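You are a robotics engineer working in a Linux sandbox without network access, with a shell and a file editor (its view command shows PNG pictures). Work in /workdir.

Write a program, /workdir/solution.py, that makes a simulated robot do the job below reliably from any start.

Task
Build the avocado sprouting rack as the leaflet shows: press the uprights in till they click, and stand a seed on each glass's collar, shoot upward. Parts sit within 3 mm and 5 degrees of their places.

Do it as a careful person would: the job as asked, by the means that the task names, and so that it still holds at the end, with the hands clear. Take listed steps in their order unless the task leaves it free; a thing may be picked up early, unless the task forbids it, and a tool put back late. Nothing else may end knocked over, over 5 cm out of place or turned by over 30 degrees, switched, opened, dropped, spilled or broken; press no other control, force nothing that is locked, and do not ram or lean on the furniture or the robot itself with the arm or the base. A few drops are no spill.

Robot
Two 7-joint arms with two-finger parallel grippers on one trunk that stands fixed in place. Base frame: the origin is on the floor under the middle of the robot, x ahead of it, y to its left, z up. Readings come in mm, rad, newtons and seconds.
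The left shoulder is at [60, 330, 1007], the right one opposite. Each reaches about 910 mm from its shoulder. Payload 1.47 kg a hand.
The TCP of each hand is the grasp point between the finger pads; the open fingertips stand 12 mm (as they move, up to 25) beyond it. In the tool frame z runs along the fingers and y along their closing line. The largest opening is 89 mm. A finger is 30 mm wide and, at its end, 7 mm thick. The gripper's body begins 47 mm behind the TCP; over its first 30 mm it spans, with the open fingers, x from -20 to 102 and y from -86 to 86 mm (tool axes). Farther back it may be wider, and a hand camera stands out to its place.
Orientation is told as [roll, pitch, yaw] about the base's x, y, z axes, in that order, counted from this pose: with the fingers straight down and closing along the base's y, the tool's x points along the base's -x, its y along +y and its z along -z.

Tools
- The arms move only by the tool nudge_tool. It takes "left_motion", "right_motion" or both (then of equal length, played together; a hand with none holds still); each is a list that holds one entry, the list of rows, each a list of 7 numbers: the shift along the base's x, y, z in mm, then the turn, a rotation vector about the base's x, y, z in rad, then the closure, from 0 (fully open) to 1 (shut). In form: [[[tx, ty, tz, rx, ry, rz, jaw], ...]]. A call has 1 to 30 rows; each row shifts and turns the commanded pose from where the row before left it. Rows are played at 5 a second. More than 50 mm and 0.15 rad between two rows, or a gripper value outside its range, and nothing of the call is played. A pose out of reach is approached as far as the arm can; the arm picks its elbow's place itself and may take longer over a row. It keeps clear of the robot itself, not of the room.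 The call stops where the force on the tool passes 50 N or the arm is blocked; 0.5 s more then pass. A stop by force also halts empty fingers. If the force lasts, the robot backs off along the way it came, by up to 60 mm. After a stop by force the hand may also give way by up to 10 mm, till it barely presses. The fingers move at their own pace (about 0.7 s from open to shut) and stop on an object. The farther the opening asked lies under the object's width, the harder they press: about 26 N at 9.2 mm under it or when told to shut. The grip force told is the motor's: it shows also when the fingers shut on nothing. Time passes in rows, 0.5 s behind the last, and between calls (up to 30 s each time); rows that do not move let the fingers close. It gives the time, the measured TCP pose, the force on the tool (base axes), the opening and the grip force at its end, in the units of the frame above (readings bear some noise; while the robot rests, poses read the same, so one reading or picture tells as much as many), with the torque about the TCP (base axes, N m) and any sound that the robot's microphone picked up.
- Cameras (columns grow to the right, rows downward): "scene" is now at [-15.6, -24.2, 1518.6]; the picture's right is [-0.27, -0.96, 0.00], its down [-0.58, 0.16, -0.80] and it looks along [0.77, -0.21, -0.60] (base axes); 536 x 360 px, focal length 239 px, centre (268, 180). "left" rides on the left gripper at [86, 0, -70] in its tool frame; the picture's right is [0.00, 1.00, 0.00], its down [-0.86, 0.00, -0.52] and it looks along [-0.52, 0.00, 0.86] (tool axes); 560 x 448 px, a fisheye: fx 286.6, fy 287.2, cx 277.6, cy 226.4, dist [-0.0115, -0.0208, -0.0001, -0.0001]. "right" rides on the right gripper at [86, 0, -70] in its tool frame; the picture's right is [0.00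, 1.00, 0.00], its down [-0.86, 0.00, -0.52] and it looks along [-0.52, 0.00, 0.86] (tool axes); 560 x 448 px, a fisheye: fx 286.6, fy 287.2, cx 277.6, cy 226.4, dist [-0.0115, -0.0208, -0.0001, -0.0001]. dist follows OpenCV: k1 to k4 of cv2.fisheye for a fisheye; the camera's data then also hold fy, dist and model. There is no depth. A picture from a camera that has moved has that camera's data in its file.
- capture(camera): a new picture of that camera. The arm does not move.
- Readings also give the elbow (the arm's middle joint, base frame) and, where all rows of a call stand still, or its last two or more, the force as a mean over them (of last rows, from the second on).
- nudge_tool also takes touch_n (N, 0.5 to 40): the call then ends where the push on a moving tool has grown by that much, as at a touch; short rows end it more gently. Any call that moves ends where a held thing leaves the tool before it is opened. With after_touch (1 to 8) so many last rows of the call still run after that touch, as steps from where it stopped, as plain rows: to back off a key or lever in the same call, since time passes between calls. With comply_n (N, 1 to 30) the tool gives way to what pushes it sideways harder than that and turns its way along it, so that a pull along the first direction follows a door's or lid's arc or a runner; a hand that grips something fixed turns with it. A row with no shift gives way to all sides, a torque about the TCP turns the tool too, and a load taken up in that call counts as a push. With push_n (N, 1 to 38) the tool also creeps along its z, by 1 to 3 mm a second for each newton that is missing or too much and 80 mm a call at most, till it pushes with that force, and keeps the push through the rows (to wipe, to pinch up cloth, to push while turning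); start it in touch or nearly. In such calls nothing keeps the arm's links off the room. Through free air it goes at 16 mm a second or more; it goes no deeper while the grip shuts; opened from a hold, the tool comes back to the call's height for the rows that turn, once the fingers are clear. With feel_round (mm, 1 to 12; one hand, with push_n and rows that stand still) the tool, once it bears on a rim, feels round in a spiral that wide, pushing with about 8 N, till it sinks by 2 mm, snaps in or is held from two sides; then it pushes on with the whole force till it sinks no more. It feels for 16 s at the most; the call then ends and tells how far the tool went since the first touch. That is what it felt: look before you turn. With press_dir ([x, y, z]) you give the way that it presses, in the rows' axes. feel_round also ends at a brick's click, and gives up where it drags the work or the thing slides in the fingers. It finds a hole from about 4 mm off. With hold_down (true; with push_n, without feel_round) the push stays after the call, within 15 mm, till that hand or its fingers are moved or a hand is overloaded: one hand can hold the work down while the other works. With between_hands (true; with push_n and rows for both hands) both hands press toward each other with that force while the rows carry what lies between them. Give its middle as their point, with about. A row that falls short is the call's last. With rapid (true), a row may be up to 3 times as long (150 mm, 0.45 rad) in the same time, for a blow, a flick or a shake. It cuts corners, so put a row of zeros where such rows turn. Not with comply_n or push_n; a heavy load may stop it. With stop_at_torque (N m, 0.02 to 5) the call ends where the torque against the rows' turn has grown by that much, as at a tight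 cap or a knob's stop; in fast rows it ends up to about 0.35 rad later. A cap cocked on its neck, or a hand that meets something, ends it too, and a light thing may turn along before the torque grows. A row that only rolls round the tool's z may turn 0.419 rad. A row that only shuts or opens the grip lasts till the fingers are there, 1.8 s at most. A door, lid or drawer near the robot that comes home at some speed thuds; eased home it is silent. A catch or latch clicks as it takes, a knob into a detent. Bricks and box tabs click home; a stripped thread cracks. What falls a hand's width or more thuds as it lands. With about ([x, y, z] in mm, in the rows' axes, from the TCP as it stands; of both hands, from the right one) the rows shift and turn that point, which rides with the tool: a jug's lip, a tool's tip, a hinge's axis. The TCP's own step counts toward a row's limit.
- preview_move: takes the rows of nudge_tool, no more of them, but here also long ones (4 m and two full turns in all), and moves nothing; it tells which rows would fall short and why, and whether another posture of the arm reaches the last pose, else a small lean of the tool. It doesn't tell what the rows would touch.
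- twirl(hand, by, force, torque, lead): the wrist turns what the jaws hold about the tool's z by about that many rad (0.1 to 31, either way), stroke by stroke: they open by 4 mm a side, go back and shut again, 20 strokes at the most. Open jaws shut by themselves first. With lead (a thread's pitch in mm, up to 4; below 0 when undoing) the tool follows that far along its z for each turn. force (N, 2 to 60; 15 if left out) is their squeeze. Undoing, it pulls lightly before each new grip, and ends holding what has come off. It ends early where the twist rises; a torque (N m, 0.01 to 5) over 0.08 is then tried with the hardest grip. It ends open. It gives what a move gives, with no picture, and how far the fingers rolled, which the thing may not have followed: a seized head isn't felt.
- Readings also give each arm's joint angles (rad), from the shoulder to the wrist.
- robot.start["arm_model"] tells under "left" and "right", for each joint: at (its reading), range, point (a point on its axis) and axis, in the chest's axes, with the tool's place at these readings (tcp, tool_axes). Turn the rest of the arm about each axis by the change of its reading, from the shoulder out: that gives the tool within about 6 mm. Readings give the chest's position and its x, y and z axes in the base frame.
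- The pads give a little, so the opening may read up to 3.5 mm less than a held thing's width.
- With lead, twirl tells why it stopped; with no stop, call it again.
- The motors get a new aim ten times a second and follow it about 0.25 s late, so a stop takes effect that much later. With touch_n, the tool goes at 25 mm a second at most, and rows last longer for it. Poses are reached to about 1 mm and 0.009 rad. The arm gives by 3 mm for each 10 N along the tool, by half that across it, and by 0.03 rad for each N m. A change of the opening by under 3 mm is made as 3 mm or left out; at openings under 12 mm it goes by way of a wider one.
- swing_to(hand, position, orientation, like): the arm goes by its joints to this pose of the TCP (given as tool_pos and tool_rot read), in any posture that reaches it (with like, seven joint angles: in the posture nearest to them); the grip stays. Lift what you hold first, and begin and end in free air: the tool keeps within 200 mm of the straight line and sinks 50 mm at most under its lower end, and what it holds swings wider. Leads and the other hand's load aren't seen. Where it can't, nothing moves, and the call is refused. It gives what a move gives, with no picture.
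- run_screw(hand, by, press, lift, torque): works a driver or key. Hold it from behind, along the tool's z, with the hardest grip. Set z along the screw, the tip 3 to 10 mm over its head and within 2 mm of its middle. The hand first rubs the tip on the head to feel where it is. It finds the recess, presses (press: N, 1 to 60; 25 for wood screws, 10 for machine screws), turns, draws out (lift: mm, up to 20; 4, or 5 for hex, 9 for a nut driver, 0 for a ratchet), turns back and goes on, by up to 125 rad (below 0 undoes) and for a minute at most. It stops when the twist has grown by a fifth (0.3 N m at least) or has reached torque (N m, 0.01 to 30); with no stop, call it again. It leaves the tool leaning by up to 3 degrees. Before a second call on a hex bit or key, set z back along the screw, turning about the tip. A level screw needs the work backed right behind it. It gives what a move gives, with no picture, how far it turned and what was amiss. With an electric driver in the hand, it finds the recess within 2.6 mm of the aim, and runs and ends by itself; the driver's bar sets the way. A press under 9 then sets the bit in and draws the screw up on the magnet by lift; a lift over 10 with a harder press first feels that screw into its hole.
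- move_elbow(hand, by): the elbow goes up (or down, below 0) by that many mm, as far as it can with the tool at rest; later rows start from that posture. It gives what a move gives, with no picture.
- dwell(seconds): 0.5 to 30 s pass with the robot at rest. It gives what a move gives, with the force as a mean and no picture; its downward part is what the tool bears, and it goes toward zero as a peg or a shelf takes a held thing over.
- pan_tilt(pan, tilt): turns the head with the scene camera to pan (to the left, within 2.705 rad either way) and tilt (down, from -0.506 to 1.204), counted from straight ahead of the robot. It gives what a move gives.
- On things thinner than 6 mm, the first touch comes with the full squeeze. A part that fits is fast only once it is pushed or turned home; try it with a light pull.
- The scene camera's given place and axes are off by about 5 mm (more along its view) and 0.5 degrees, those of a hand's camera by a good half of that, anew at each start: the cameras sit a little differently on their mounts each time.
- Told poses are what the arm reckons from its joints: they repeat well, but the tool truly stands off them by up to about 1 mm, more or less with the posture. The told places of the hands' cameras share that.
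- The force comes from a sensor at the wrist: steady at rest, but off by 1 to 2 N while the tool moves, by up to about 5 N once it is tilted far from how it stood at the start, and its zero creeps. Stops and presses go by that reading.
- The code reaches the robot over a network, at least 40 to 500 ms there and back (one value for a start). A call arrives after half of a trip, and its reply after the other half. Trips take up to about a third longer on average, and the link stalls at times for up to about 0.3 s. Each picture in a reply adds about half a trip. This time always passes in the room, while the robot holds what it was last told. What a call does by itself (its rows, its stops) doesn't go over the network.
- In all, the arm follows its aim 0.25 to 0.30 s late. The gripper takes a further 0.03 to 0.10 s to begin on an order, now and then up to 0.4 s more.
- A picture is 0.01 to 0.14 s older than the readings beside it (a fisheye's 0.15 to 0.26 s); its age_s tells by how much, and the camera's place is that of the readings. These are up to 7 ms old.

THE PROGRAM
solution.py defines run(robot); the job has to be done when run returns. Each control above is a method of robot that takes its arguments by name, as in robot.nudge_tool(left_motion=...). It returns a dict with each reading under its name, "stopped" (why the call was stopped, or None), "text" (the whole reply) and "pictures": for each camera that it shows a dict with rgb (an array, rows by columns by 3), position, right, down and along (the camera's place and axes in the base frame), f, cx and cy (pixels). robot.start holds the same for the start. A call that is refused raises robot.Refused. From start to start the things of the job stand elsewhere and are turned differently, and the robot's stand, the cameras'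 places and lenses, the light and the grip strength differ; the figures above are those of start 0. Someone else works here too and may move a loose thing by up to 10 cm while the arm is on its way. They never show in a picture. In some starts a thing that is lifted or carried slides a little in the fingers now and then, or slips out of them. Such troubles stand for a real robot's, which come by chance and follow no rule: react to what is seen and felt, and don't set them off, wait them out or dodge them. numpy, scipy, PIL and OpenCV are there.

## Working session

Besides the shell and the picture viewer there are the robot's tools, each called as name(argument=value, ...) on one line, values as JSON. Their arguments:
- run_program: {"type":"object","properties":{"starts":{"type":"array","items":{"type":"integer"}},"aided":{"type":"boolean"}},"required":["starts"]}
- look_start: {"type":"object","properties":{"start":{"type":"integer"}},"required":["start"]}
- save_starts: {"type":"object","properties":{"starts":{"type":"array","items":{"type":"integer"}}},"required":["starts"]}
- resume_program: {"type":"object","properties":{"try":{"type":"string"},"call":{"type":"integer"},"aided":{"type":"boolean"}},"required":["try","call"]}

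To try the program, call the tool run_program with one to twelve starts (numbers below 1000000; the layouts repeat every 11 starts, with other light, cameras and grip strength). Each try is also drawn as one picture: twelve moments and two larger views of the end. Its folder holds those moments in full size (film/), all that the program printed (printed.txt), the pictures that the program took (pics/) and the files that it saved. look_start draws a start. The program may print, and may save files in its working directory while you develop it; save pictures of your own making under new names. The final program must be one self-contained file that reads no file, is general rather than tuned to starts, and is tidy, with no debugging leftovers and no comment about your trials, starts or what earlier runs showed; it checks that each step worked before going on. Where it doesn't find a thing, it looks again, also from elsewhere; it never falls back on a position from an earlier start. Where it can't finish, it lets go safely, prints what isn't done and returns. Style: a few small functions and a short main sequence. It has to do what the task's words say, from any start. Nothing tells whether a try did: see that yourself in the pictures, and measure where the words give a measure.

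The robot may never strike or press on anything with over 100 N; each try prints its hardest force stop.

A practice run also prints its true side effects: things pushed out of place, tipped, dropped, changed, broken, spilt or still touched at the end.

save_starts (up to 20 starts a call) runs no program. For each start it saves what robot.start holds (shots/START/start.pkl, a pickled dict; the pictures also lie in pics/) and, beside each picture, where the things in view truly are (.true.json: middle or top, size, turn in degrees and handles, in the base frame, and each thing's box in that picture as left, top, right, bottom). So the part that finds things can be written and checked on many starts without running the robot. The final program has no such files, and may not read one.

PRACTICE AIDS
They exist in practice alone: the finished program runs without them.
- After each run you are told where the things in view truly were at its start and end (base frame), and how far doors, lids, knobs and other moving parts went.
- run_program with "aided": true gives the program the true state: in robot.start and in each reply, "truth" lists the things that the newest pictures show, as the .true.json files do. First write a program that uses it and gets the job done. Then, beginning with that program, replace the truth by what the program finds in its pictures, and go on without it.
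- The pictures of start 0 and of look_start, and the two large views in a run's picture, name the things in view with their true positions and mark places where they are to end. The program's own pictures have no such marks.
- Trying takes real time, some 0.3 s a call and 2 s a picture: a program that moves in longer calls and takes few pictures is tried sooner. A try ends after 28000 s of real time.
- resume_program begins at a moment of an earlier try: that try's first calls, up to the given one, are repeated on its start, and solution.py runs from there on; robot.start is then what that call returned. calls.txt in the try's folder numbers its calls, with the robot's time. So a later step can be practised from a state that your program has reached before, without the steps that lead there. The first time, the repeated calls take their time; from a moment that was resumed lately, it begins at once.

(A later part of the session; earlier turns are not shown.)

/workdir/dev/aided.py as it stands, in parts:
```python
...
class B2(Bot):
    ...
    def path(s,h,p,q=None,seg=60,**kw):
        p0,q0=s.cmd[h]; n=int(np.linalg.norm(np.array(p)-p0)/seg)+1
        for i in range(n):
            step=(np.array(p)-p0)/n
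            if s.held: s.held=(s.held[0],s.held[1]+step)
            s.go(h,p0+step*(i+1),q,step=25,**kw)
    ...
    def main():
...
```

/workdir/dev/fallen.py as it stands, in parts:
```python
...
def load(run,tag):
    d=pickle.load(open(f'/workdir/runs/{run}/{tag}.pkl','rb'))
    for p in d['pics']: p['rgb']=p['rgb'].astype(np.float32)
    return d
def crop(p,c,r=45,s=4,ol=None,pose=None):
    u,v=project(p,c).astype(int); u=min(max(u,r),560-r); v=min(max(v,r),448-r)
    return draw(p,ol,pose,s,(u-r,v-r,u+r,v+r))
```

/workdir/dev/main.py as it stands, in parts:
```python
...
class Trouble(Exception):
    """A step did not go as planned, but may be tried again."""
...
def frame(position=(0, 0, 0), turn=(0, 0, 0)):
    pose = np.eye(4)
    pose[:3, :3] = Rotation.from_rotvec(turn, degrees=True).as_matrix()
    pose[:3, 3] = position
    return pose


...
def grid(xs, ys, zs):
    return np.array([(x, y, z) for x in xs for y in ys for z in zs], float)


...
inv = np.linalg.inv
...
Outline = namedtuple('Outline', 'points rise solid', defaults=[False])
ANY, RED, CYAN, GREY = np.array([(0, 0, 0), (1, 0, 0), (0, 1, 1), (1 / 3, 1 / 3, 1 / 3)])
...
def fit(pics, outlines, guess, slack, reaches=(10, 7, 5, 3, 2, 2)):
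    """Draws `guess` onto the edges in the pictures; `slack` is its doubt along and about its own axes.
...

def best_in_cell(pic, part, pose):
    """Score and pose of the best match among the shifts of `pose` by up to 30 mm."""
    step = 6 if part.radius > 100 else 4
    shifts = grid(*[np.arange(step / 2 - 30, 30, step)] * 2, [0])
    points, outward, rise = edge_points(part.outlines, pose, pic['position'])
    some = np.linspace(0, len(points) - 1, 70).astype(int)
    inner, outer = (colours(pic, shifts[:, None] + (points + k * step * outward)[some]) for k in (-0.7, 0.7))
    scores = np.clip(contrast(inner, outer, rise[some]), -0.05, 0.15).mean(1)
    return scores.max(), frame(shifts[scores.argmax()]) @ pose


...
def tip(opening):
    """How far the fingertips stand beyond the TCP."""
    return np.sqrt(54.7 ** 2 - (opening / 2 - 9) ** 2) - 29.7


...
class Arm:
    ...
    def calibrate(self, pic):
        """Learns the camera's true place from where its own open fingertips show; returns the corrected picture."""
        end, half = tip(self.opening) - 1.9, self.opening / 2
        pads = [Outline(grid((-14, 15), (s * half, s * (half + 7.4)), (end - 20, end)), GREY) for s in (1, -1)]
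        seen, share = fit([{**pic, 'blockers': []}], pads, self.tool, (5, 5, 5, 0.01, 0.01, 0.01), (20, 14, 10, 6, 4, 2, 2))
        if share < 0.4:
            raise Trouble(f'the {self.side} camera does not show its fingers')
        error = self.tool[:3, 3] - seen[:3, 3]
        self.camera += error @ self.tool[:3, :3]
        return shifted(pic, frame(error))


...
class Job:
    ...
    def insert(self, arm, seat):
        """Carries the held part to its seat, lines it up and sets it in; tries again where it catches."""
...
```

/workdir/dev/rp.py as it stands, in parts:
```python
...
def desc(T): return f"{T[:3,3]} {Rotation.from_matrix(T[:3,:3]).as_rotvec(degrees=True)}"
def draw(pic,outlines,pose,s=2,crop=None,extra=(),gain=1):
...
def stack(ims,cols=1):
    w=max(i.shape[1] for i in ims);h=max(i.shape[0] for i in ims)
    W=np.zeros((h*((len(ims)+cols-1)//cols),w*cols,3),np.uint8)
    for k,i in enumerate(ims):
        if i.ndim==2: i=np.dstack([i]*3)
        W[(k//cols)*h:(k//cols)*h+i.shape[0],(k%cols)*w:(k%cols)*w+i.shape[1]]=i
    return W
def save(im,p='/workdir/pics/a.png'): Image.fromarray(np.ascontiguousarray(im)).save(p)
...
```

```bash
cd /workdir; cat dev/hooks.py dev/mk.sh dev/lg.sh dev/fallen.py dev/drop.py dev/rp.py
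```

```text
# ======== practice logging (not part of the final program) ========
import pickle as _pk, sys as _sys, traceback as _tb
np.set_printoptions(suppress=True, linewidth=200, precision=1)
_NAMES = {'base': 'rack base', 'rail': 'rack rail', 'upright': 'rack upright', 'glass': 'sprouting glass', 'collar': 'seed collar', 'seed': 'sprouted seed'}
class _Spy:
    def __init__(s, robot):
        s._r = robot; s.start = robot.start; s.Refused = robot.Refused; s.n = 0; s.t = 0; s.truth = robot.start.get('truth') or []
        s.f = open('log.txt', 'w'); s.fits = []
    def w(s, *a): s.f.write(' '.join(str(x) for x in a) + '\n'); s.f.flush()
    def __getattr__(s, name):
        f = getattr(s._r, name)
        def call(**kw):
            r = f(**kw); s.n += 1; s.t = r.get('t', s.t)
            if r.get('truth') is not None: s.truth = r['truth']
            for p in (r.get('pictures') or {}).values(): p['call'] = s.n; p['cam'] = kw.get('camera')
            extra = [l[:200] for l in r['text'].split('\n') if not l.startswith(('stops so', 't:', 'left_', 'right_', 'chest', 'head', 'left joints', 'right joints'))]
            if name == 'nudge_tool':
                h = 'left' if 'left_motion' in kw else 'right'; rows = np.array(kw[h + '_motion'][0])
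                s.w(f'  .{s.n} {s.t} {h[0]} n{len(rows)} d{rows[:, :3].sum(0)} {"touch" if "touch_n" in kw else ""} -> {r[h + "_tool_pos"]} F{r[h + "_ft_force"]} w{r[h + "_gripper_width"]}', extra or '')
            elif name != 'capture': s.w(f'  .{s.n} {name}', extra or '')
            return r
        return call
    def true(s, part, pose):
        c = carry(pose, (0, 0, part.top / 2)); T = [t for t in s.truth if t['name'] == _NAMES[part.name]]
        if not T: return ''
        t = min(T, key=lambda t: np.linalg.norm(t['centre'] - c))
        tilt = np.degrees(np.arccos(min(1, pose[2, 2])))
        return f"err {c - t['centre']} tilt {tilt:.1f}/{t['tilt']} true {t['centre']} yaw {t['yaw']}"
def _d(T): return f"{T[:3, 3]} {Rotation.from_matrix(T[:3, :3]).as_rotvec(degrees=True)}"
_run, _fit = run, fit
def run(robot):
    spy = _Spy(robot); last = {}
    def fit2(pics, outlines, guess, slack, *a):
        r = _fit(pics, outlines, guess, slack, *a); who = _sys._getframe(1).f_code.co_name; last['share'] = r[1]; last['pose'] = r[0]
        if who == '<listcomp>': who = _sys._getframe(2).f_code.co_name
        if who == 'measure': last['best'] = max(last['best'], r[1])
        if who == 'sight_rack': last['rack'] = r[1]
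        if who == 'measure': last['n'] += 1
        if who != 'search' and (who != 'measure' or last['n'] == 1):
            spy.fits.append(dict(who=who, pics=[{k: v for k, v in p.items() if k != 'rgb'} for p in pics], outlines=[tuple(o) for o in outlines], guess=guess, slack=slack, args=a, result=r, truth=spy.truth, part=last.get('part')))
            spy.w(f'    fit#{len(spy.fits) - 1} {who} pics {[p["call"] for p in pics]} share {r[1]:.2f} moved {_d(inv(guess) @ r[0])}')
        return r
    globals()['fit'] = fit2
    globals()['print'] = lambda *a: (spy.w('PRINT', *a), _sys.stdout.write(f'[{spy.n}] ' + ' '.join(map(str, a)) + '\n'))
    def wrap(cls, name, after):
        f = getattr(cls, name)
        def g(self, *a, **k):
            if name == 'fit_part': last['part'] = a[0].name; spy.w(f'=== {a[0].name} seat {a[1][:3, 3]} call {spy.n}')
            if name == 'measure': last['grip'] = a[0].taken; last['best'] = 0; last['n'] = 0
            r = f(self, *a, **k); after(self, r, *a, **k); return r
        setattr(cls, name, g)
    wrap(Job, 'fit_part', lambda *a: None)
    wrap(Job, 'find_rack', lambda j, r, pic: spy.w('BEARINGS', _d(j.base), spy.true(BASE, j.base)))
    wrap(Job, 'survey', lambda j, r, parts, **k: [spy.w('SURVEY', p.name, [x[:3, 3] for x in j.loose[p]]) for p in parts])
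    wrap(Job, 'plan', lambda j, r, part, seat: spy.w('PLAN', r[1].side, 'lean', r[2], 'take', r[3][:3, 3], round(yaw_of(r[3])), 'put', round(yaw_of(j.base @ r[4]))))
    wrap(Job, 'pick', lambda j, r, arm, part, *a: spy.w('PICK', part.name, spy.true(part, r)))
    def measured(j, r, arm, seat, *a):
        part = arm.part; under = min((s for p, s in j.built if p is part.on), key=lambda s: apart(s, seat))
        spy.w('MEASURE', part.name, f"{last['best']:.2f}", spy.true(part, arm.tool @ inv(arm.grip)).split('true')[0], '| slid', _d(up(-part.hold) @ last['grip'] @ inv(arm.grip) @ up(part.hold)), '| rack', f"{last['rack']:.2f}", spy.true(part.on, j.base @ under).split('tilt')[0])
    def lowered(j, r, height, *a):
        if j.part: spy.w('LOWER', r, f'{j.tool[2, 3] - height - 9:.1f}', j.force, spy.true(j.part, j.tool @ inv(j.grip)))
    wrap(Arm, 'lower', lowered)
    wrap(Job, 'measure', measured)
    wrap(Job, 'astray', lambda j, r, arm, part, seat: spy.w('SEATED', part.name, f'{last["share"]:.2f}', _d(inv(j.base @ seat) @ last['pose']), r is None, spy.true(part, j.base @ seat)))
    wrap(Job, 'click_in', lambda j, r, arm, seat, c: spy.w('CLICKED', spy.true(UPRIGHT, j.base @ seat)))
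    _look = Arm.look
    def look(a): p = _look(a); p.update(tool=a.tool, opening=a.opening, grip=a.taken); return p
    Arm.look = look
    try: _run(spy)
    except Exception: spy.w(_tb.format_exc()); _sys.stdout.write(_tb.format_exc()[-600:])
    _pk.dump(spy.fits, open('fits.pkl', 'wb'))
#!/bin/bash
cd /workdir; cat dev/main.py dev/hooks.py > solution.py; python3 -c "import ast;ast.parse(open('solution.py').read())"
#!/bin/bash
for d in /workdir/runs/$1*; do echo "## $d"; grep -vE "^  \.|^    fit" $d/log.txt | cut -c1-${2:-190}; done
import sys; sys.path.insert(0,'/workdir/dev')
from rp import *
def load(run,tag):
    d=pickle.load(open(f'/workdir/runs/{run}/{tag}.pkl','rb'))
    for p in d['pics']: p['rgb']=p['rgb'].astype(np.float32)
    return d
def crop(p,c,r=45,s=4,ol=None,pose=None):
    u,v=project(p,c).astype(int); u=min(max(u,r),560-r); v=min(max(v,r),448-r)
    return draw(p,ol,pose,s,(u-r,v-r,u+r,v+r))

import pickle as _pk
np.set_printoptions(suppress=True, linewidth=200, precision=0)
_N = {'rail': 'rack rail', 'upright': 'rack upright', 'glass': 'sprouting glass', 'collar': 'seed collar', 'seed': 'sprouted seed'}
def run(robot):
    job = Job(robot); rng = np.random.default_rng(int(robot.start['right_tool_pos'][0] * 10))
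    for arm in job.arms: arm.swing_home()
    job.find_base()
    for arm in job.arms: job.find_rack(arm.calibrate(job.view(arm, 40 * arm.sign, 20)))
    job.survey(STEPS)
    def truth():
        T = robot.capture(camera='scene').get('truth'); return T
    def snap(tag):
        out = []
        for pair in VIEWS[:2]:
            for arm, (x, y) in zip(job.arms, pair):
                p = job.view(arm, x, y); p.update(tool=arm.tool, opening=arm.opening, side=arm.side, rgb=p['rgb'].astype(np.uint8)); out.append(p)
        for arm in job.arms: job.make_room(arm)
        _pk.dump(dict(pics=out, truth=truth(), base=job.base), open(tag + '.pkl', 'wb'))
    for part in (COLLAR, SEED, GLASS, UPRIGHT):
        while job.loose[part]:
            seat = part.seats[len(job.loose[part]) - 1]
            index, arm, lean, pose, goal = job.plan(part, seat); job.make_room(arm)
            try: pose = job.pick(arm, part, pose, grip_on(part, lean))
            except Trouble as t:
                print(part.name, t); del job.loose[part][index]; arm.let_go(part); continue
            del job.loose[part][index]
            play, z0 = arm.play, arm.tool[2, 3]; info = {}
            def dropping(steps, **o):
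                k = int(rng.integers(1, 5)) if rng.random() < 0.6 else int(rng.integers(4, max(5, len(steps) - 4))); info['k'] = k, len(steps), np.sum(steps[:k], 0)[:3]
                rows = [[*map(float, s), 1.0 if i < k else float(1 - (part.width + 14) / 88.8)] for i, s in enumerate(steps[:min(30, k + 4)])]
                r = robot.nudge_tool(**{arm.side + '_motion': [rows]}); arm.note(r); arm.aim = arm.tool[:3, 3].copy(); arm.closure = rows[-1][-1]; info['t'] = 'thud' in r['text']
            arm.play = dropping
            try: job.travel(arm, job.base @ frame((0, part.stage, part.entry + 30)) @ goal @ arm.grip)
            except Trouble: pass
            arm.play = play; arm.let_go(part); job.travel(arm, arm.home, opening=60); robot.dwell(seconds=2)
            T = [t for t in truth() if t['name'] == _N[part.name]]
            print(part.name, pose[:2, 3], info['k'], '|', ' '.join(f"{np.array(t['centre'])}t{t['tilt']}" for t in T))
        if part in (SEED, UPRIGHT): snap('after_' + part.name)
    print(T[0])
import sys, glob, pickle, json, importlib
sys.path.insert(0,'/workdir/dev')
from main import *
import main as M
from PIL import Image
np.set_printoptions(suppress=True,linewidth=200,precision=1)
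NAMES = {'base': 'rack base', 'rail': 'rack rail', 'upright': 'rack upright', 'glass': 'sprouting glass', 'collar': 'seed collar', 'seed': 'sprouted seed'}
def picfiles(run):
    calls=[int(l.split()[0]) for l in open(f'{run}/calls.txt') if l.strip().endswith('capture')]
    files=sorted([f for f in glob.glob(f'{run}/pics/*.png') if '/000_' not in f], key=lambda f:int(f.split('/')[-1].split('_')[0]))
    return dict(zip(calls[-len(files):],files))
class Run:
    def __init__(s,run):
        s.run=glob.glob(f'/workdir/runs/{run}*')[0]; s.files=picfiles(s.run); s.fits=pickle.load(open(s.run+'/fits.pkl','rb'))
    def pic(s,p): return {**p,'rgb':np.array(Image.open(s.files[p['call']]).convert('RGB')).astype(np.float32)}
    def pics(s,i): return [s.pic(p) for p in s.fits[i]['pics']]
def desc(T): return f"{T[:3,3]} {Rotation.from_matrix(T[:3,:3]).as_rotvec(degrees=True)}"
def draw(pic,outlines,pose,s=2,crop=None,extra=(),gain=1):
    im=cv2.resize(np.clip(255*(pic['rgb']/255)**(1/gain),0,255).astype(np.uint8),None,fx=s,fy=s,interpolation=cv2.INTER_CUBIC)
    def dot(a,c): cv2.circle(im,tuple(np.round((a+0.5)*s-0.5).astype(int)),0 if s<3 else 1,c,-1)
    if outlines:
        pts,out,rise=edge_points(outlines,pose,pic['position']); sh=in_view(pic,pts)
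        off,peak,_=edge_offsets(pic,pts,out,rise,2)
        for a,v,o,p in zip(project(pic,pts),sh,off,peak):
            dot(a,(80,80,255) if not v else (0,255,0) if abs(o)<1 and p>0.035 else (255,0,0))
    for P in extra:
        for a in project(pic,P): dot(a,(255,255,0))
    if crop is not None: im=im[crop[1]*s:crop[3]*s,crop[0]*s:crop[2]*s]
    return im[::-1,::-1]
def stack(ims,cols=1):
    w=max(i.shape[1] for i in ims);h=max(i.shape[0] for i in ims)
    W=np.zeros((h*((len(ims)+cols-1)//cols),w*cols,3),np.uint8)
    for k,i in enumerate(ims):
        if i.ndim==2: i=np.dstack([i]*3)
        W[(k//cols)*h:(k//cols)*h+i.shape[0],(k%cols)*w:(k%cols)*w+i.shape[1]]=i
    return W
def save(im,p='/workdir/pics/a.png'): Image.fromarray(np.ascontiguousarray(im)).save(p)
def plane(c,T,o,u,v,ur,vr,s=4,grid=10,gain=1):
    U=np.arange(ur[0],ur[1],1/s); V=np.arange(vr[0],vr[1],1/s)
    P=carry(T,np.array(o,float)+U[None,:,None]*np.array(u,float)+V[:,None,None]*np.array(v,float))
    im=np.clip(255*(colours(c,P)/255)**(1/gain),0,255).astype(np.uint8)
    if grid:
        for a in range(int(np.ceil(ur[0]/grid))*grid,int(ur[1]),grid):
            x=int(round((a-ur[0])*s)); im[::4,min(x,im.shape[1]-1)]=(255,0,0) if a==0 else (0,255,255)
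            if a%(2*grid)==0: cv2.putText(im,str(a),(x+1,10),0,0.35,(255,255,0),1)
        for a in range(int(np.ceil(vr[0]/grid))*grid,int(vr[1]),grid):
            y=int(round((a-vr[0])*s)); im[min(y,im.shape[0]-1),::4]=(255,0,0) if a==0 else (0,255,255)
            if a%(2*grid)==0: cv2.putText(im,str(a),(1,y-1),0,0.35,(255,255,0),1)
    return im
def OL(f): return [Outline(*o) for o in f['outlines']]
```

```bash
cd /workdir; cp dev/main.py dev/main_v3.py; cp dev/main.py solution.py; wc -l solution.py
```

```text
795 solution.py
```

run_program(starts=[21,22,23,24])

```text
start 21: the program ran to its end; ended at 464 s after 243 calls; force stops 0; side effects: none; picture: runs/024_start21/film.png
truly, at the start (base frame, mm): rack base middle [704.0, -57.0, 764.0], turned -87.0 degrees; sprouting glass middle [687.0, 183.0, 806.0], turned -87.0 degrees; sprouting glass middle [683.0, 262.0, 806.0], turned -87.0 degrees; sprouting glass middle [767.0, 186.0, 806.0], turned -87.0 degrees; sprouting glass middle [763.0, 266.0, 806.0], turned -87.0 degrees; rack rail middle [594.0, -62.0, 760.0], turned -87.0 degrees; seed collar middle [605.0, -297.0, 763.0], turned -87.0 degrees; sprouted seed middle [761.0, -289.0, 785.0], turned -87.0 degrees; seed collar middle [609.0, -382.0, 763.0], turned -87.0 degrees; sprouted seed middle [764.0, -359.0, 785.0], turned -37.0 degrees; seed collar middle [687.0, -293.0, 763.0], turned -87.0 degrees; sprouted seed middle [829.0, -286.0, 785.0], turned 13.0 degrees; seed collar middle [691.0, -378.0, 763.0], turned -87.0 degrees; sprouted seed middle [832.0, -356.0, 785.0], turned 63.0 degrees; rack upright middle [586.0, 250.0, 800.0], turned -87.0 degrees; rack upright middle [589.0, 186.0, 800.0], turned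 -87.0 degrees
truly, at the end (base frame, mm): rack base middle [703.0, -56.0, 764.0], turned -87.0 degrees; sprouting glass middle [699.0, 50.0, 813.0], turned -124.0 degrees; sprouting glass middle [709.0, -160.0, 813.0], turned -114.0 degrees; sprouting glass middle [702.0, -20.0, 813.0], turned -105.0 degrees; sprouting glass middle [704.0, -90.0, 813.0], turned -114.0 degrees; rack rail middle [703.0, -56.0, 830.0], turned -87.0 degrees; seed collar middle [700.0, 50.0, 867.0], turned -54.0 degrees; sprouted seed middle [702.0, -18.0, 894.0], turned -51.0 degrees; seed collar middle [705.0, -90.0, 867.0], turned -25.0 degrees; sprouted seed middle [701.0, 49.0, 894.0], turned 5.0 degrees; seed collar middle [709.0, -160.0, 867.0], turned -74.0 degrees; sprouted seed middle [709.0, -159.0, 894.0], turned 56.0 degrees; seed collar middle [702.0, -20.0, 867.0], turned -34.0 degrees; sprouted seed middle [704.0, -89.0, 894.0], turned 105.0 degrees; rack upright middle [696.0, 94.0, 803.0], turned -88.0 degrees; rack upright middle [711.0, -206.0, 803.0], turned -87.0 degrees
The rack is built.

start 22: the program ran to its end; ended at 595 s after 267 calls; force stops 0; side effects: none; picture: runs/024_start22/film.png
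truly, at the start (base frame, mm): rack base middle [702.0, -64.0, 764.0], turned -90.0 degrees; sprouting glass middle [695.0, 176.0, 806.0], turned -90.0 degrees; sprouting glass middle [695.0, 256.0, 806.0], turned -90.0 degrees; sprouting glass middle [775.0, 176.0, 806.0], turned -90.0 degrees; sprouting glass middle [775.0, 256.0, 806.0], turned -90.0 degrees; rack rail middle [592.0, -65.0, 760.0], turned -90.0 degrees; seed collar middle [594.0, -300.0, 763.0], turned -90.0 degrees; sprouted seed middle [750.0, -299.0, 785.0], turned -90.0 degrees; seed collar middle [594.0, -385.0, 763.0], turned -90.0 degrees; sprouted seed middle [750.0, -369.0, 785.0], turned -40.0 degrees; seed collar middle [676.0, -300.0, 763.0], turned -90.0 degrees; sprouted seed middle [818.0, -299.0, 785.0], turned 10.0 degrees; seed collar middle [676.0, -385.0, 763.0], turned -90.0 degrees; sprouted seed middle [818.0, -369.0, 785.0], turned 60.0 degrees; rack upright middle [598.0, 247.0, 800.0], turned -90.0 degrees; rack upright middle [598.0, 183.0, 800.0], turned -90.0 degrees
truly, at the end (base frame, mm): rack base middle [702.0, -64.0, 764.0], turned -89.0 degrees; sprouting glass middle [702.0, 41.0, 813.0], turned -128.0 degrees; sprouting glass middle [704.0, -169.0, 813.0], turned -118.0 degrees; sprouting glass middle [703.0, -29.0, 813.0], turned -109.0 degrees; sprouting glass middle [703.0, -100.0, 813.0], turned -119.0 degrees; rack rail middle [703.0, -64.0, 830.0], turned -89.0 degrees; seed collar middle [702.0, 41.0, 867.0], turned -58.0 degrees; sprouted seed middle [704.0, -101.0, 894.0], turned -47.0 degrees; seed collar middle [703.0, -30.0, 867.0], turned -29.0 degrees; sprouted seed middle [703.0, -30.0, 894.0], turned 13.0 degrees; seed collar middle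 [705.0, -169.0, 867.0], turned -79.0 degrees; sprouted seed middle [702.0, 39.0, 894.0], turned 50.0 degrees; seed collar middle [704.0, -100.0, 867.0], turned -38.0 degrees; sprouted seed middle [704.0, -171.0, 896.0], turned 103.0 degrees; rack upright middle [701.0, 86.0, 803.0], turned -90.0 degrees; rack upright middle [703.0, -214.0, 803.0], turned -89.0 degrees
Looking again: the rail is not where it was seen.
The rack is built.

start 23: the program ran to its end; ended at 558 s after 271 calls; force stops 0; side effects: none; picture: runs/024_start23/film.png
truly, at the start (base frame, mm): rack base middle [705.0, -77.0, 764.0], turned -87.0 degrees; sprouting glass middle [687.0, 162.0, 806.0], turned -87.0 degrees; sprouting glass middle [683.0, 242.0, 806.0], turned -87.0 degrees; sprouting glass middle [767.0, 167.0, 806.0], turned -87.0 degrees; sprouting glass middle [763.0, 246.0, 806.0], turned -87.0 degrees; rack rail middle [595.0, -83.0, 760.0], turned -87.0 degrees; seed collar middle [608.0, -318.0, 763.0], turned -87.0 degrees; sprouted seed middle [763.0, -309.0, 785.0], turned -87.0 degrees; seed collar middle [612.0, -403.0, 763.0], turned -87.0 degrees; sprouted seed middle [767.0, -379.0, 785.0], turned -37.0 degrees; seed collar middle [689.0, -313.0, 763.0], turned -87.0 degrees; sprouted seed middle [831.0, -306.0, 785.0], turned 13.0 degrees; seed collar middle [694.0, -398.0, 763.0], turned -87.0 degrees; sprouted seed middle [835.0, -376.0, 785.0], turned 63.0 degrees; rack upright middle [586.0, 229.0, 800.0], turned -87.0 degrees; rack upright middle [590.0, 165.0, 800.0], turned -87.0 degrees
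truly, at the end (base frame, mm): rack base middle [704.0, -77.0, 764.0], turned -87.0 degrees; sprouting glass middle [700.0, 27.0, 813.0], turned -114.0 degrees; sprouting glass middle [710.0, -181.0, 813.0], turned -114.0 degrees; sprouting glass middle [703.0, -41.0, 813.0], turned -114.0 degrees; sprouting glass middle [706.0, -112.0, 813.0], turned -114.0 degrees; rack rail middle [704.0, -77.0, 830.0], turned -87.0 degrees; seed collar middle [701.0, 28.0, 867.0], turned -54.0 degrees; sprouted seed middle [704.0, -41.0, 894.0], turned -48.0 degrees; seed collar middle [703.0, -42.0, 867.0], turned -25.0 degrees; sprouted seed middle [700.0, 27.0, 894.0], turned 7.0 degrees; seed collar middle [711.0, -181.0, 867.0], turned -84.0 degrees; sprouted seed middle [707.0, -113.0, 894.0], turned 55.0 degrees; seed collar middle [706.0, -113.0, 867.0], turned -34.0 degrees; sprouted seed middle [712.0, -180.0, 894.0], turned 102.0 degrees; rack upright middle [697.0, 73.0, 803.0], turned -88.0 degrees; rack upright middle [712.0, -227.0, 803.0], turned -88.0 degrees
The rack is built.

start 24: the program ran to its end; ended at 20 s after 7 calls; force stops 0; side effects: none; picture: runs/024_start24/film.png
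truly, at the start (base frame, mm): rack base middle [695.0, -7.0, 764.0], turned -90.0 degrees; sprouting glass middle [691.0, 233.0, 806.0], turned -90.0 degrees; sprouting glass middle [691.0, 313.0, 806.0], turned -90.0 degrees; sprouting glass middle [771.0, 233.0, 806.0], turned -90.0 degrees; sprouting glass middle [771.0, 313.0, 806.0], turned -90.0 degrees; rack rail middle [585.0, -6.0, 760.0], turned -90.0 degrees; seed collar middle [585.0, -241.0, 763.0], turned -90.0 degrees; sprouted seed middle [741.0, -242.0, 785.0], turned -90.0 degrees; seed collar middle [584.0, -326.0, 763.0], turned -90.0 degrees; sprouted seed middle [741.0, -312.0, 785.0], turned -40.0 degrees; seed collar middle [667.0, -242.0, 763.0], turned -90.0 degrees; sprouted seed middle [809.0, -242.0, 785.0], turned 10.0 degrees; seed collar middle [666.0, -327.0, 763.0], turned -90.0 degrees; sprouted seed middle [809.0, -312.0, 785.0], turned 60.0 degrees; rack upright middle [594.0, 306.0, 800.0], turned -90.0 degrees; rack upright middle [594.0, 242.0, 800.0], turned -90.0 degrees
truly, at the end (base frame, mm): rack base middle [695.0, -7.0, 764.0], turned -90.0 degrees; sprouting glass middle [691.0, 233.0, 806.0], turned -90.0 degrees; sprouting glass middle [691.0, 313.0, 806.0], turned -90.0 degrees; sprouting glass middle [771.0, 233.0, 806.0], turned -90.0 degrees; sprouting glass middle [771.0, 313.0, 806.0], turned -90.0 degrees; rack rail middle [585.0, -6.0, 760.0], turned -90.0 degrees; seed collar middle [585.0, -241.0, 763.0], turned -90.0 degrees; sprouted seed middle [741.0, -242.0, 785.0], turned -90.0 degrees; seed collar middle [584.0, -326.0, 763.0], turned -90.0 degrees; sprouted seed middle [741.0, -312.0, 785.0], turned -40.0 degrees; seed collar middle [667.0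, -242.0, 763.0], turned -90.0 degrees; sprouted seed middle [809.0, -242.0, 785.0], turned 10.0 degrees; seed collar middle [666.0, -327.0, 763.0], turned -90.0 degrees; sprouted seed middle [809.0, -312.0, 785.0], turned 60.0 degrees; rack upright middle [594.0, 306.0, 800.0], turned -90.0 degrees; rack upright middle [594.0, 242.0, 800.0], turned -90.0 degrees
Not done: 2 x upright, 1 x rail, 4 x glass, 4 x collar, 4 x seed (the left camera does not show its fingers).
```

```bash
cd /workdir; ls runs/024_start24 runs/024_start24/pics; cat runs/024_start24/calls.txt; python3 -c "
from PIL import Image
import glob
f=sorted(glob.glob('runs/024_start24/pics/*left.png')); print(f)
a=Image.open(f[-1]); b=Image.open(sorted(glob.glob('runs/024_start23/pics/*left.png'))[1])
W=Image.new('RGB',(1120,448)); W.paste(a,(0,0)); W.paste(b,(560,0)); W.save('pics/a.png')"
```

```text
runs/024_start24:
calls.txt
film
film.png
pics
printed.txt
solution.py

runs/024_start24/pics:
000_left.json
000_left.png
000_right.json
000_right.png
000_scene.json
000_scene.png
005_scene.json
005_scene.png
008_left.json
008_left.png
1 3.2 s swing_to
2 6.2 s swing_to
3 7.4 s pan_tilt
4 7.6 s capture
5 15.1 s nudge_tool
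6 15.2 s capture
7 19.7 s nudge_tool
['runs/024_start24/pics/000_left.png', 'runs/024_start24/pics/008_left.png']
```

View /workdir/pics/a.png

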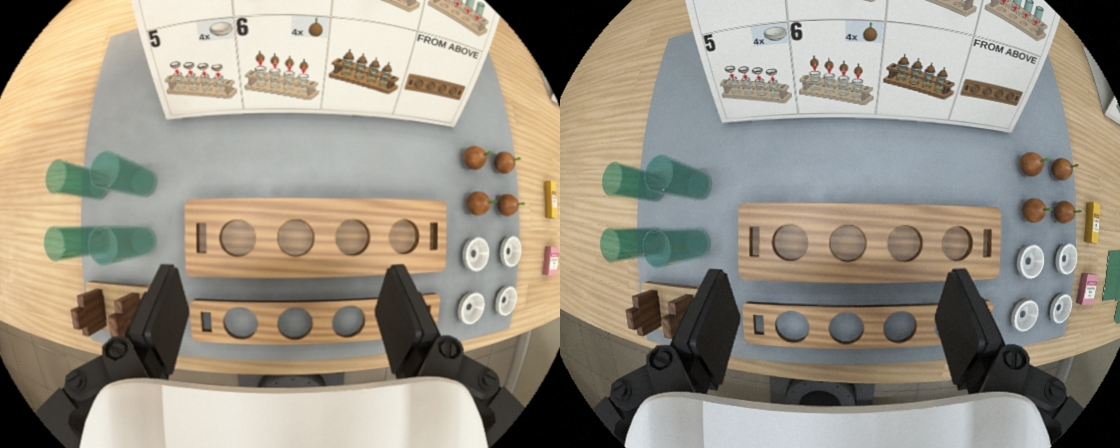

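```bash
cd /workdir; cat runs/024_start24/pics/008_left.json; echo; cat runs/024_start24/pics/000_left.json; echo;  cat runs/024_start23/pics/008_left.json; ls shots | head -30; python3 -c "
import pickle; d=pickle.load(open('dev/mounts.pkl','rb')); print(type(d), len(d)); print(d if len(str(d))<1500 else str(d)[:1500])"
```

```text
{"position": [712.4, 46.7, 1105.0], "right": [-0.0075, -1.0, -0.004], "down": [-1.0, 0.0075, -0.002], "along": [0.002, 0.004, -1.0], "f": 286.6, "cx": 277.6, "cy": 226.4, "fy": 287.2, "dist": [-0.0115, -0.0208, -0.0001, -0.0001], "model": "fisheye", "age_s": 0.203}
{"position": [362.6, 110.8, 1106.1], "right": [-0.002, 1.0, 0.0016], "down": [0.856, 0.0008, 0.5168], "along": [0.5168, 0.0024, -0.856], "f": 286.6, "cx": 277.6, "cy": 226.4, "fy": 287.2, "dist": [-0.0115, -0.0208, -0.0001, -0.0001], "model": "fisheye", "age_s": 0.194}
{"position": [723.9, -31.2, 1113.9], "right": [0.0645, -0.9979, -0.0058], "down": [-0.9979, -0.0645, 0.0022], "along": [-0.0025, 0.0056, -1.0], "f": 286.6, "cx": 277.6, "cy": 226.4, "fy": 287.2, "dist": [-0.0115, -0.0208, -0.0001, -0.0001], "model": "fisheye", "age_s": 0.242}0
1
10
2
3
4
5
6
7
8
9
<class 'dict'> 20
{(11, 'left'): array([[ 9.99992133e-01, -2.61178902e-03, -2.98530375e-03,
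        -3.18709755e+00],
       [ 2.61945355e-03,  9.99993276e-01,  2.56640175e-03,
         2.32527613e+00],
       [ 2.97858078e-03, -2.57420143e-03,  9.99992251e-01,
         3.56193889e+00],
       [ 0.00000000e+00,  0.00000000e+00,  0.00000000e+00,
         1.00000000e+00]]), (11, 'right'): array([[ 9.99981206e-01,  8.27465437e-04, -6.07473252e-03,
         2.59703696e+00],
       [-8.12374331e-04,  9.99996579e-01,  2.48628946e-03,
         3.43040059e+00],
       [ 6.07676905e-03, -2.48130777e-03,  9.99978458e-01,
        -1.15372065e+00],
       [ 0.00000000e+00,  0.00000000e+00,  0.00000000e+00,
         1.00000000e+00]]), (12, 'left'): array([[ 9.99999848e-01, -2.38304960e-04,  4.96851999e-04,
        -4.39508918e-01],
       [ 2.36197045e-04,  9.99990991e-01,  4.23829270e-03,
        -1.37365920e+00],
       [-4.97857528e-04, -4.23817470e-03,  9.99990895e-01,
         3.06400827e+00],
       [ 0.00000000e+00,  0.00000000e+00,  0.00000000e+00,
         1.00000000e+00]]), (12, 'right'): array([[ 9.99996356e-01,  2.20481591e-04,  2.69057168e-03,
         2.20140636e+00],
       [-2.21788731e-04,  9.99999858e-01,  4.85534022e-04,
         1.13393308e+00],
       [-2.69046424e-03, -4.86128991e-04,  9.99996263e-01,
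         3.15624434e-02],
       [ 0.00000000e+00,  0.00000000e+00,  0.00000000e+00,
         1.00000000e+00]]), (13, 'left'): array([[ 9.99981928e-01, -2.14458917e-04, -6.00808516e-03,
```

save_starts(starts=[24,25,26,27,28,29,30,31,32,33,34,35,36,37,38,39,40,41,42,43])

```text
shots/24: start.pkl, pics/000_scene.true.json, pics/000_right.true.json, pics/000_left.true.json
shots/25: start.pkl, pics/000_scene.true.json, pics/000_right.true.json, pics/000_left.true.json
shots/26: start.pkl, pics/000_scene.true.json, pics/000_right.true.json, pics/000_left.true.json
shots/27: start.pkl, pics/000_scene.true.json, pics/000_right.true.json, pics/000_left.true.json
shots/28: start.pkl, pics/000_scene.true.json, pics/000_right.true.json, pics/000_left.true.json
shots/29: start.pkl, pics/000_scene.true.json, pics/000_right.true.json, pics/000_left.true.json
shots/30: start.pkl, pics/000_scene.true.json, pics/000_right.true.json, pics/000_left.true.json
shots/31: start.pkl, pics/000_scene.true.json, pics/000_right.true.json, pics/000_left.true.json
shots/32: start.pkl, pics/000_scene.true.json, pics/000_right.true.json, pics/000_left.true.json
shots/33: start.pkl, pics/000_scene.true.json, pics/000_right.true.json, pics/000_left.true.json
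shots/34: start.pkl, pics/000_scene.true.json, pics/000_right.true.json, pics/000_left.true.json
shots/35: start.pkl, pics/000_scene.true.json, pics/000_right.true.json, pics/000_left.true.json
shots/36: start.pkl, pics/000_scene.true.json, pics/000_right.true.json, pics/000_left.true.json
shots/37: start.pkl, pics/000_scene.true.json, pics/000_right.true.json, pics/000_left.true.json
shots/38: start.pkl, pics/000_scene.true.json, pics/000_right.true.json, pics/000_left.true.json
shots/39: start.pkl, pics/000_scene.true.json, pics/000_right.true.json, pics/000_left.true.json
shots/40: start.pkl, pics/000_scene.true.json, pics/000_right.true.json, pics/000_left.true.json
shots/41: start.pkl, pics/000_scene.true.json, pics/000_right.true.json, pics/000_left.true.json
shots/42: start.pkl, pics/000_scene.true.json, pics/000_right.true.json, pics/000_left.true.json
shots/43: start.pkl, pics/000_scene.true.json, pics/000_right.true.json, pics/000_left.true.json
```

```bash
cd /workdir; cat > /tmp/c1.py <<'E'
import sys; sys.path.insert(0,'/workdir/dev')
from rp import *
m=pickle.load(open('dev/mounts.pkl','rb'))
A=np.array([np.r_[v[:3,3],Rotation.from_matrix(v[:3,:3]).as_rotvec(degrees=True)] for v in m.values()]); np.set_printoptions(precision=2); print('mount sd',A.std(0),'max',abs(A).max(0))
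def loadpic(f):
    j=json.load(open(f[:-4]+'.json')); p={k:(np.array(v,float) if k in('position','right','down','along') else v) for k,v in j.items()}
    p['rgb']=np.array(Image.open(f).convert('RGB')).astype(np.float32); p['blockers']=[]; return p
def toolof(p):
    R=np.c_[p['right'],p['down'],p['along']]@np.array([[0,1,0],[-0.856,0,-0.5168],[-0.5168,0,0.856]])
    T=np.eye(4); T[:3,:3]=R; T[:3,3]=p['position']-R@np.array([86,0,-70]); return T
p=loadpic('runs/024_start24/pics/008_left.png'); T=toolof(p)
end,half=tip(88.8)-1.9,44.4
pads=[Outline(grid((-14,15),(s*half,s*(half+7.4)),(end-20,end)),GREY) for s in (1,-1)]
seen,share=fit([p],pads,T,(5,5,5,.01,.01,.01),(20,14,10,6,4,2,2)); print(desc(inv(T)@seen),share)
ims=[draw(p,pads,T,3,(120,230,440,350)),draw(p,pads,seen,3,(120,230,440,350))]
best=[]
for g in grid((-6,0,6),(-6,0,6),(-6,0,6)):
    s,sh=fit([p],pads,T@frame(g),(5,5,5,.01,.01,.01),(10,6,4,2,2)); best.append((sh,s))
best.sort(key=lambda b:-b[0])
for sh,s in best[:8]: print(sh,desc(inv(T)@s))
ims.append(draw(p,pads,best[0][1],3,(120,230,440,350)))
save(stack([i[::-1,::-1] for i in ims]))
E
python3 /tmp/c1.py
```

```text
mount sd [2.06 1.92 2.88 0.22 0.17 0.18] max [4.93 4.2  6.13 0.52 0.47 0.35]
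[-1.38  1.99  2.36] [-0.  0.  0.] 0.3663003500516067
0.6539125032429739 [-1.38  2.04  8.9 ] [-0. -0.  0.]
0.6502496926556002 [-1.36  2.04  8.89] [-0. -0.  0.]
0.6502381075888995 [-1.37  2.04  8.9 ] [-0. -0.  0.]
0.6502139159945354 [-1.37  2.04  8.9 ] [-0. -0.  0.]
0.6500846901570018 [-1.37  2.04  8.9 ] [-0. -0.  0.]
0.4010821285974818 [  0.13   1.74 -10.64] [-0.  0.  0.]
0.3754138467826381 [-3.95 -1.08 -8.2 ] [-0. -0.  0.]
0.37462001559741537 [-4.28  5.   -8.19] [-0.  0.  0.]
```

View /workdir/pics/a.png

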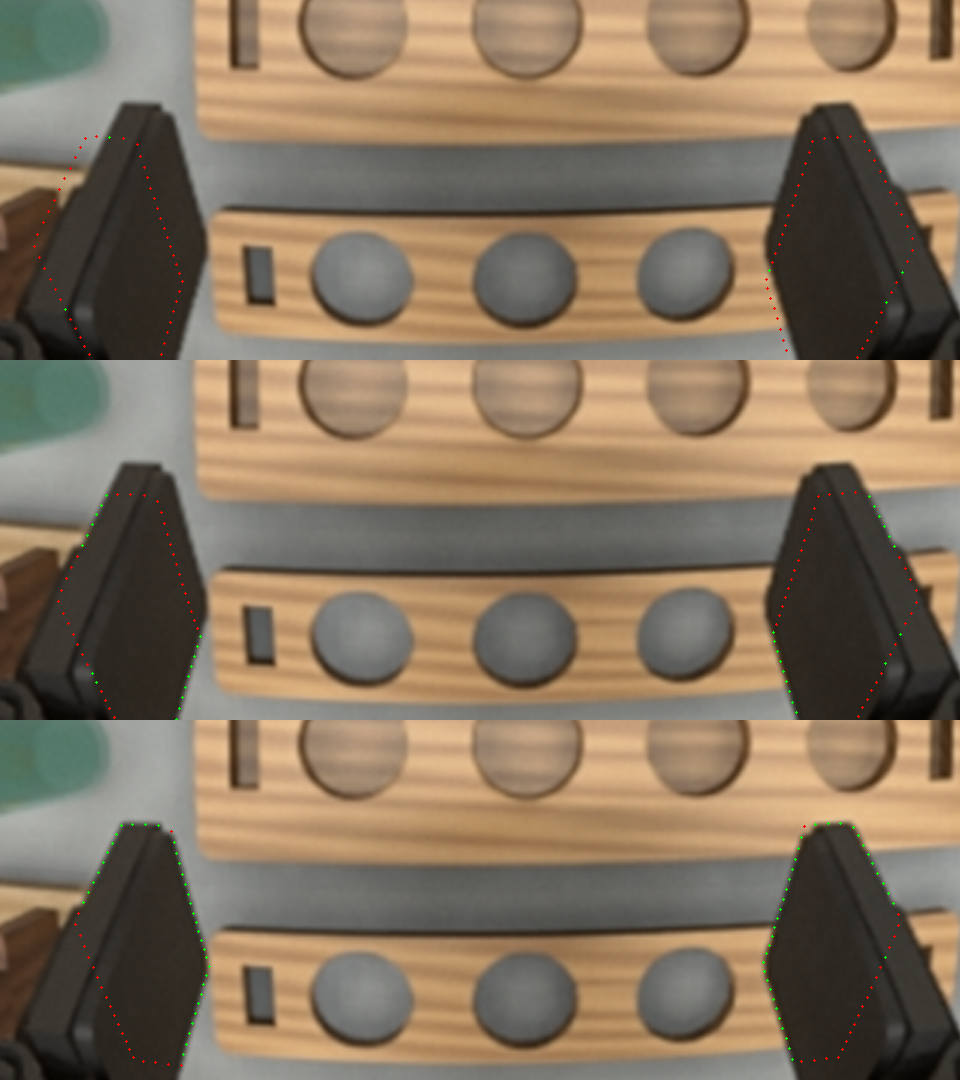

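```bash
cd /workdir; python3 - <<'E'
s=open('dev/main.py').read()
old=s[s.index("        seen, share = fit([{**pic, 'blockers': []}], pads"):s.index("        if share < 0.4:\n            raise Trouble(f'the {self.side} camera")]
new="""        guesses = [self.tool @ frame(shift) for shift in grid((-6, 0, 6), (-6, 0, 6), (-12, -6, 0, 6, 12))]
        seen, share = best_fit([{**pic, 'blockers': []}], pads, guesses, (5, 5, 5, 0.01, 0.01, 0.01))
"""
s=s.replace(old,new)
s=s.replace('''def best_in_cell(pic''','''def best_fit(pics, outlines, guesses, slack):
    return max((fit(pics, outlines, guess, slack) for guess in guesses), key=lambda found: found[1])


def best_in_cell(pic''')
open('dev/main.py','w').write(s)
E
for f in runs/*/log.txt; do awk -v f=$f '/^===/{p=$2; n++} /left the tool/{print f, p, n, $0}' $f | cut -c1-200; done; ls runs | tr '\n' ' '
```

```text
runs/011_start3/log.txt   go r 396.7 [ 750.7 -272.5  841.2] F[0.2, 0.1, 0.2] w0.0 20.7 sprouted [759.0, -263.0, 785.0] off [  8.  10. -56.] yaw -82.0 tilt 0 ['stopped in row 2 (right hand): the held t
runs/011_start4/log.txt   go r 96.5 [587.9 -84.  881.1] F[-0.1, -0.9, 0.6] w0.0 21.0 rail [585.0, -79.0, 760.0] off [  -3.    5. -121.] yaw -91.0 tilt 0 ['stopped in row 3 (right hand): the held thing
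runs/019_start5/log.txt rail 3   .92 171.4 r n8 d[ 15.3   1.8 118.8]  -> [608.8, -42.5, 901.2] F[-0.4, -0.1, 0.6] w0.0 ['stopped in row 6 (right hand): the held thing left the tool; the commanded pose
runs/019_start5/log.txt rail 3 PRINT Looking again: the right arm was stopped in row 6 (right hand): the held thing left the tool; the commanded pose is now the measured one.
runs/022_start10/log.txt glass 5   .109 243.7 l n18 d[-124.3 -357.5  111.6]  -> [751.8, 266.7, 982.3] F[-1.1, 0.7, 0.0] w0.0 ['stopped in row 5 (left hand): the held thing left the tool; the commanded
runs/022_start10/log.txt glass 5 PRINT Looking again: the left arm was stopped in row 5 (left hand): the held thing left the tool; the commanded pose is now the measured one.
runs/022_start6/log.txt upright 1   .24 81.2 r n19 d[ 112.2 -397.7   44.8]  -> [706.7, -228.8, 893.2] F[0.1, -0.2, 0.2] w0.0 ['heard: thud', 'stopped in row 16 (right hand): the held thing left the to
runs/022_start6/log.txt upright 1 PRINT Looking again: the right arm was stopped in row 16 (right hand): the held thing left the tool; the commanded pose is now the measured one.
runs/022_start7/log.txt glass 7   .135 291.2 l n14 d[ -56.8 -131.2  112.1]  -> [664.6, 178.0, 970.8] F[-0.2, 0.2, 0.2] w0.0 ['stopped in row 6 (left hand): the held thing left the tool; the commanded 
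runs/022_start7/log.txt glass 7 PRINT Looking again: the left arm was stopped in row 6 (left hand): the held thing left the tool; the commanded pose is now the measured one.
002_start0 003_start0 004_start0 005_start0 006_start0 007_start0 008_start0 009_start0 010_start1 011_start2 011_start3 011_start4 011_start5 011_start6 011_start7 012_start5 013_start5 014_start5 015_start11 015_start12 015_start13 015_start14 015_start15 015_start16 015_start17 015_start18 015_start19 015_start20 016_start11 017_start1 018_start1 019_start2 019_start3 019_start4 019_start5 020_start5 021_start6 021_start7 021_start8 021_start9 022_start0 022_start10 022_start6 022_start7 023_start11 023_start12 023_start13 024_start21 024_start22 024_start23 024_start24 
```

```bash
cd /workdir; cat > /tmp/c2.py <<'E'
import sys; sys.path.insert(0,'/workdir/dev')
from fallen import *
ims=[]
for r in ('023_start11','023_start12','023_start13'):
    d=load(r,'after_upright')
    for t in d['truth']:
        if t['tilt']>5: print(r,t['name'],t['centre'],'yaw',t['yaw'],'tilt',t['tilt'])
        if t['name']=='sprouting glass' and t['tilt']>45 and t['centre'][2]>700:
            ps=sorted(d['pics'],key=lambda p:np.linalg.norm(p['position']-t['centre']))[:2]
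            ims+=[crop(p,np.array(t['centre']),65,3) for p in ps]
print(d['truth'][1].keys())
save(stack(ims,4))
E
python3 /tmp/c2.py
```

```text
023_start11 sprouting glass [685.0, 184.0, 775.0] yaw -179.0 tilt 90
023_start11 sprouted seed [704.0, -171.0, 794.0] yaw -78.0 tilt 13
023_start11 seed collar [610.0, -328.0, 775.0] yaw -96.0 tilt 55
023_start11 sprouted seed [856.0, -267.0, 771.0] yaw 164.0 tilt 95
023_start11 seed collar [647.0, -267.0, 768.0] yaw -83.0 tilt 19
023_start11 rack upright [687.0, 86.0, 780.0] yaw -13.0 tilt 90
023_start11 rack upright [627.0, -46.0, 776.0] yaw 0.0 tilt 95
023_start12 sprouting glass [-8351.0, 2782.0, -60000.0] yaw 106.0 tilt 90
023_start12 seed collar [621.0, -350.0, 773.0] yaw -91.0 tilt 48
023_start12 seed collar [676.0, -265.0, 773.0] yaw -75.0 tilt 47
023_start12 sprouted seed [738.0, -187.0, 789.0] yaw 22.0 tilt 106
023_start12 rack upright [609.0, 75.0, 772.0] yaw -80.0 tilt 90
023_start13 sprouting glass [681.0, 365.0, 773.0] yaw 133.0 tilt 98
023_start13 sprouted seed [710.0, -108.0, 789.0] yaw 4.0 tilt 54
023_start13 sprouted seed [741.0, -194.0, 769.0] yaw 114.0 tilt 106
023_start13 seed collar [636.0, -135.0, 775.0] yaw -70.0 tilt 55
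023_start13 sprouted seed [711.0, -253.0, 768.0] yaw -96.0 tilt 109
023_start13 rack upright [610.0, 200.0, 773.0] yaw -88.0 tilt 102
023_start13 rack upright [594.0, 248.0, 801.0] yaw -90.0 tilt 11
dict_keys(['name', 'centre', 'size', 'yaw', 'tilt', 'foot_top_z'])
```

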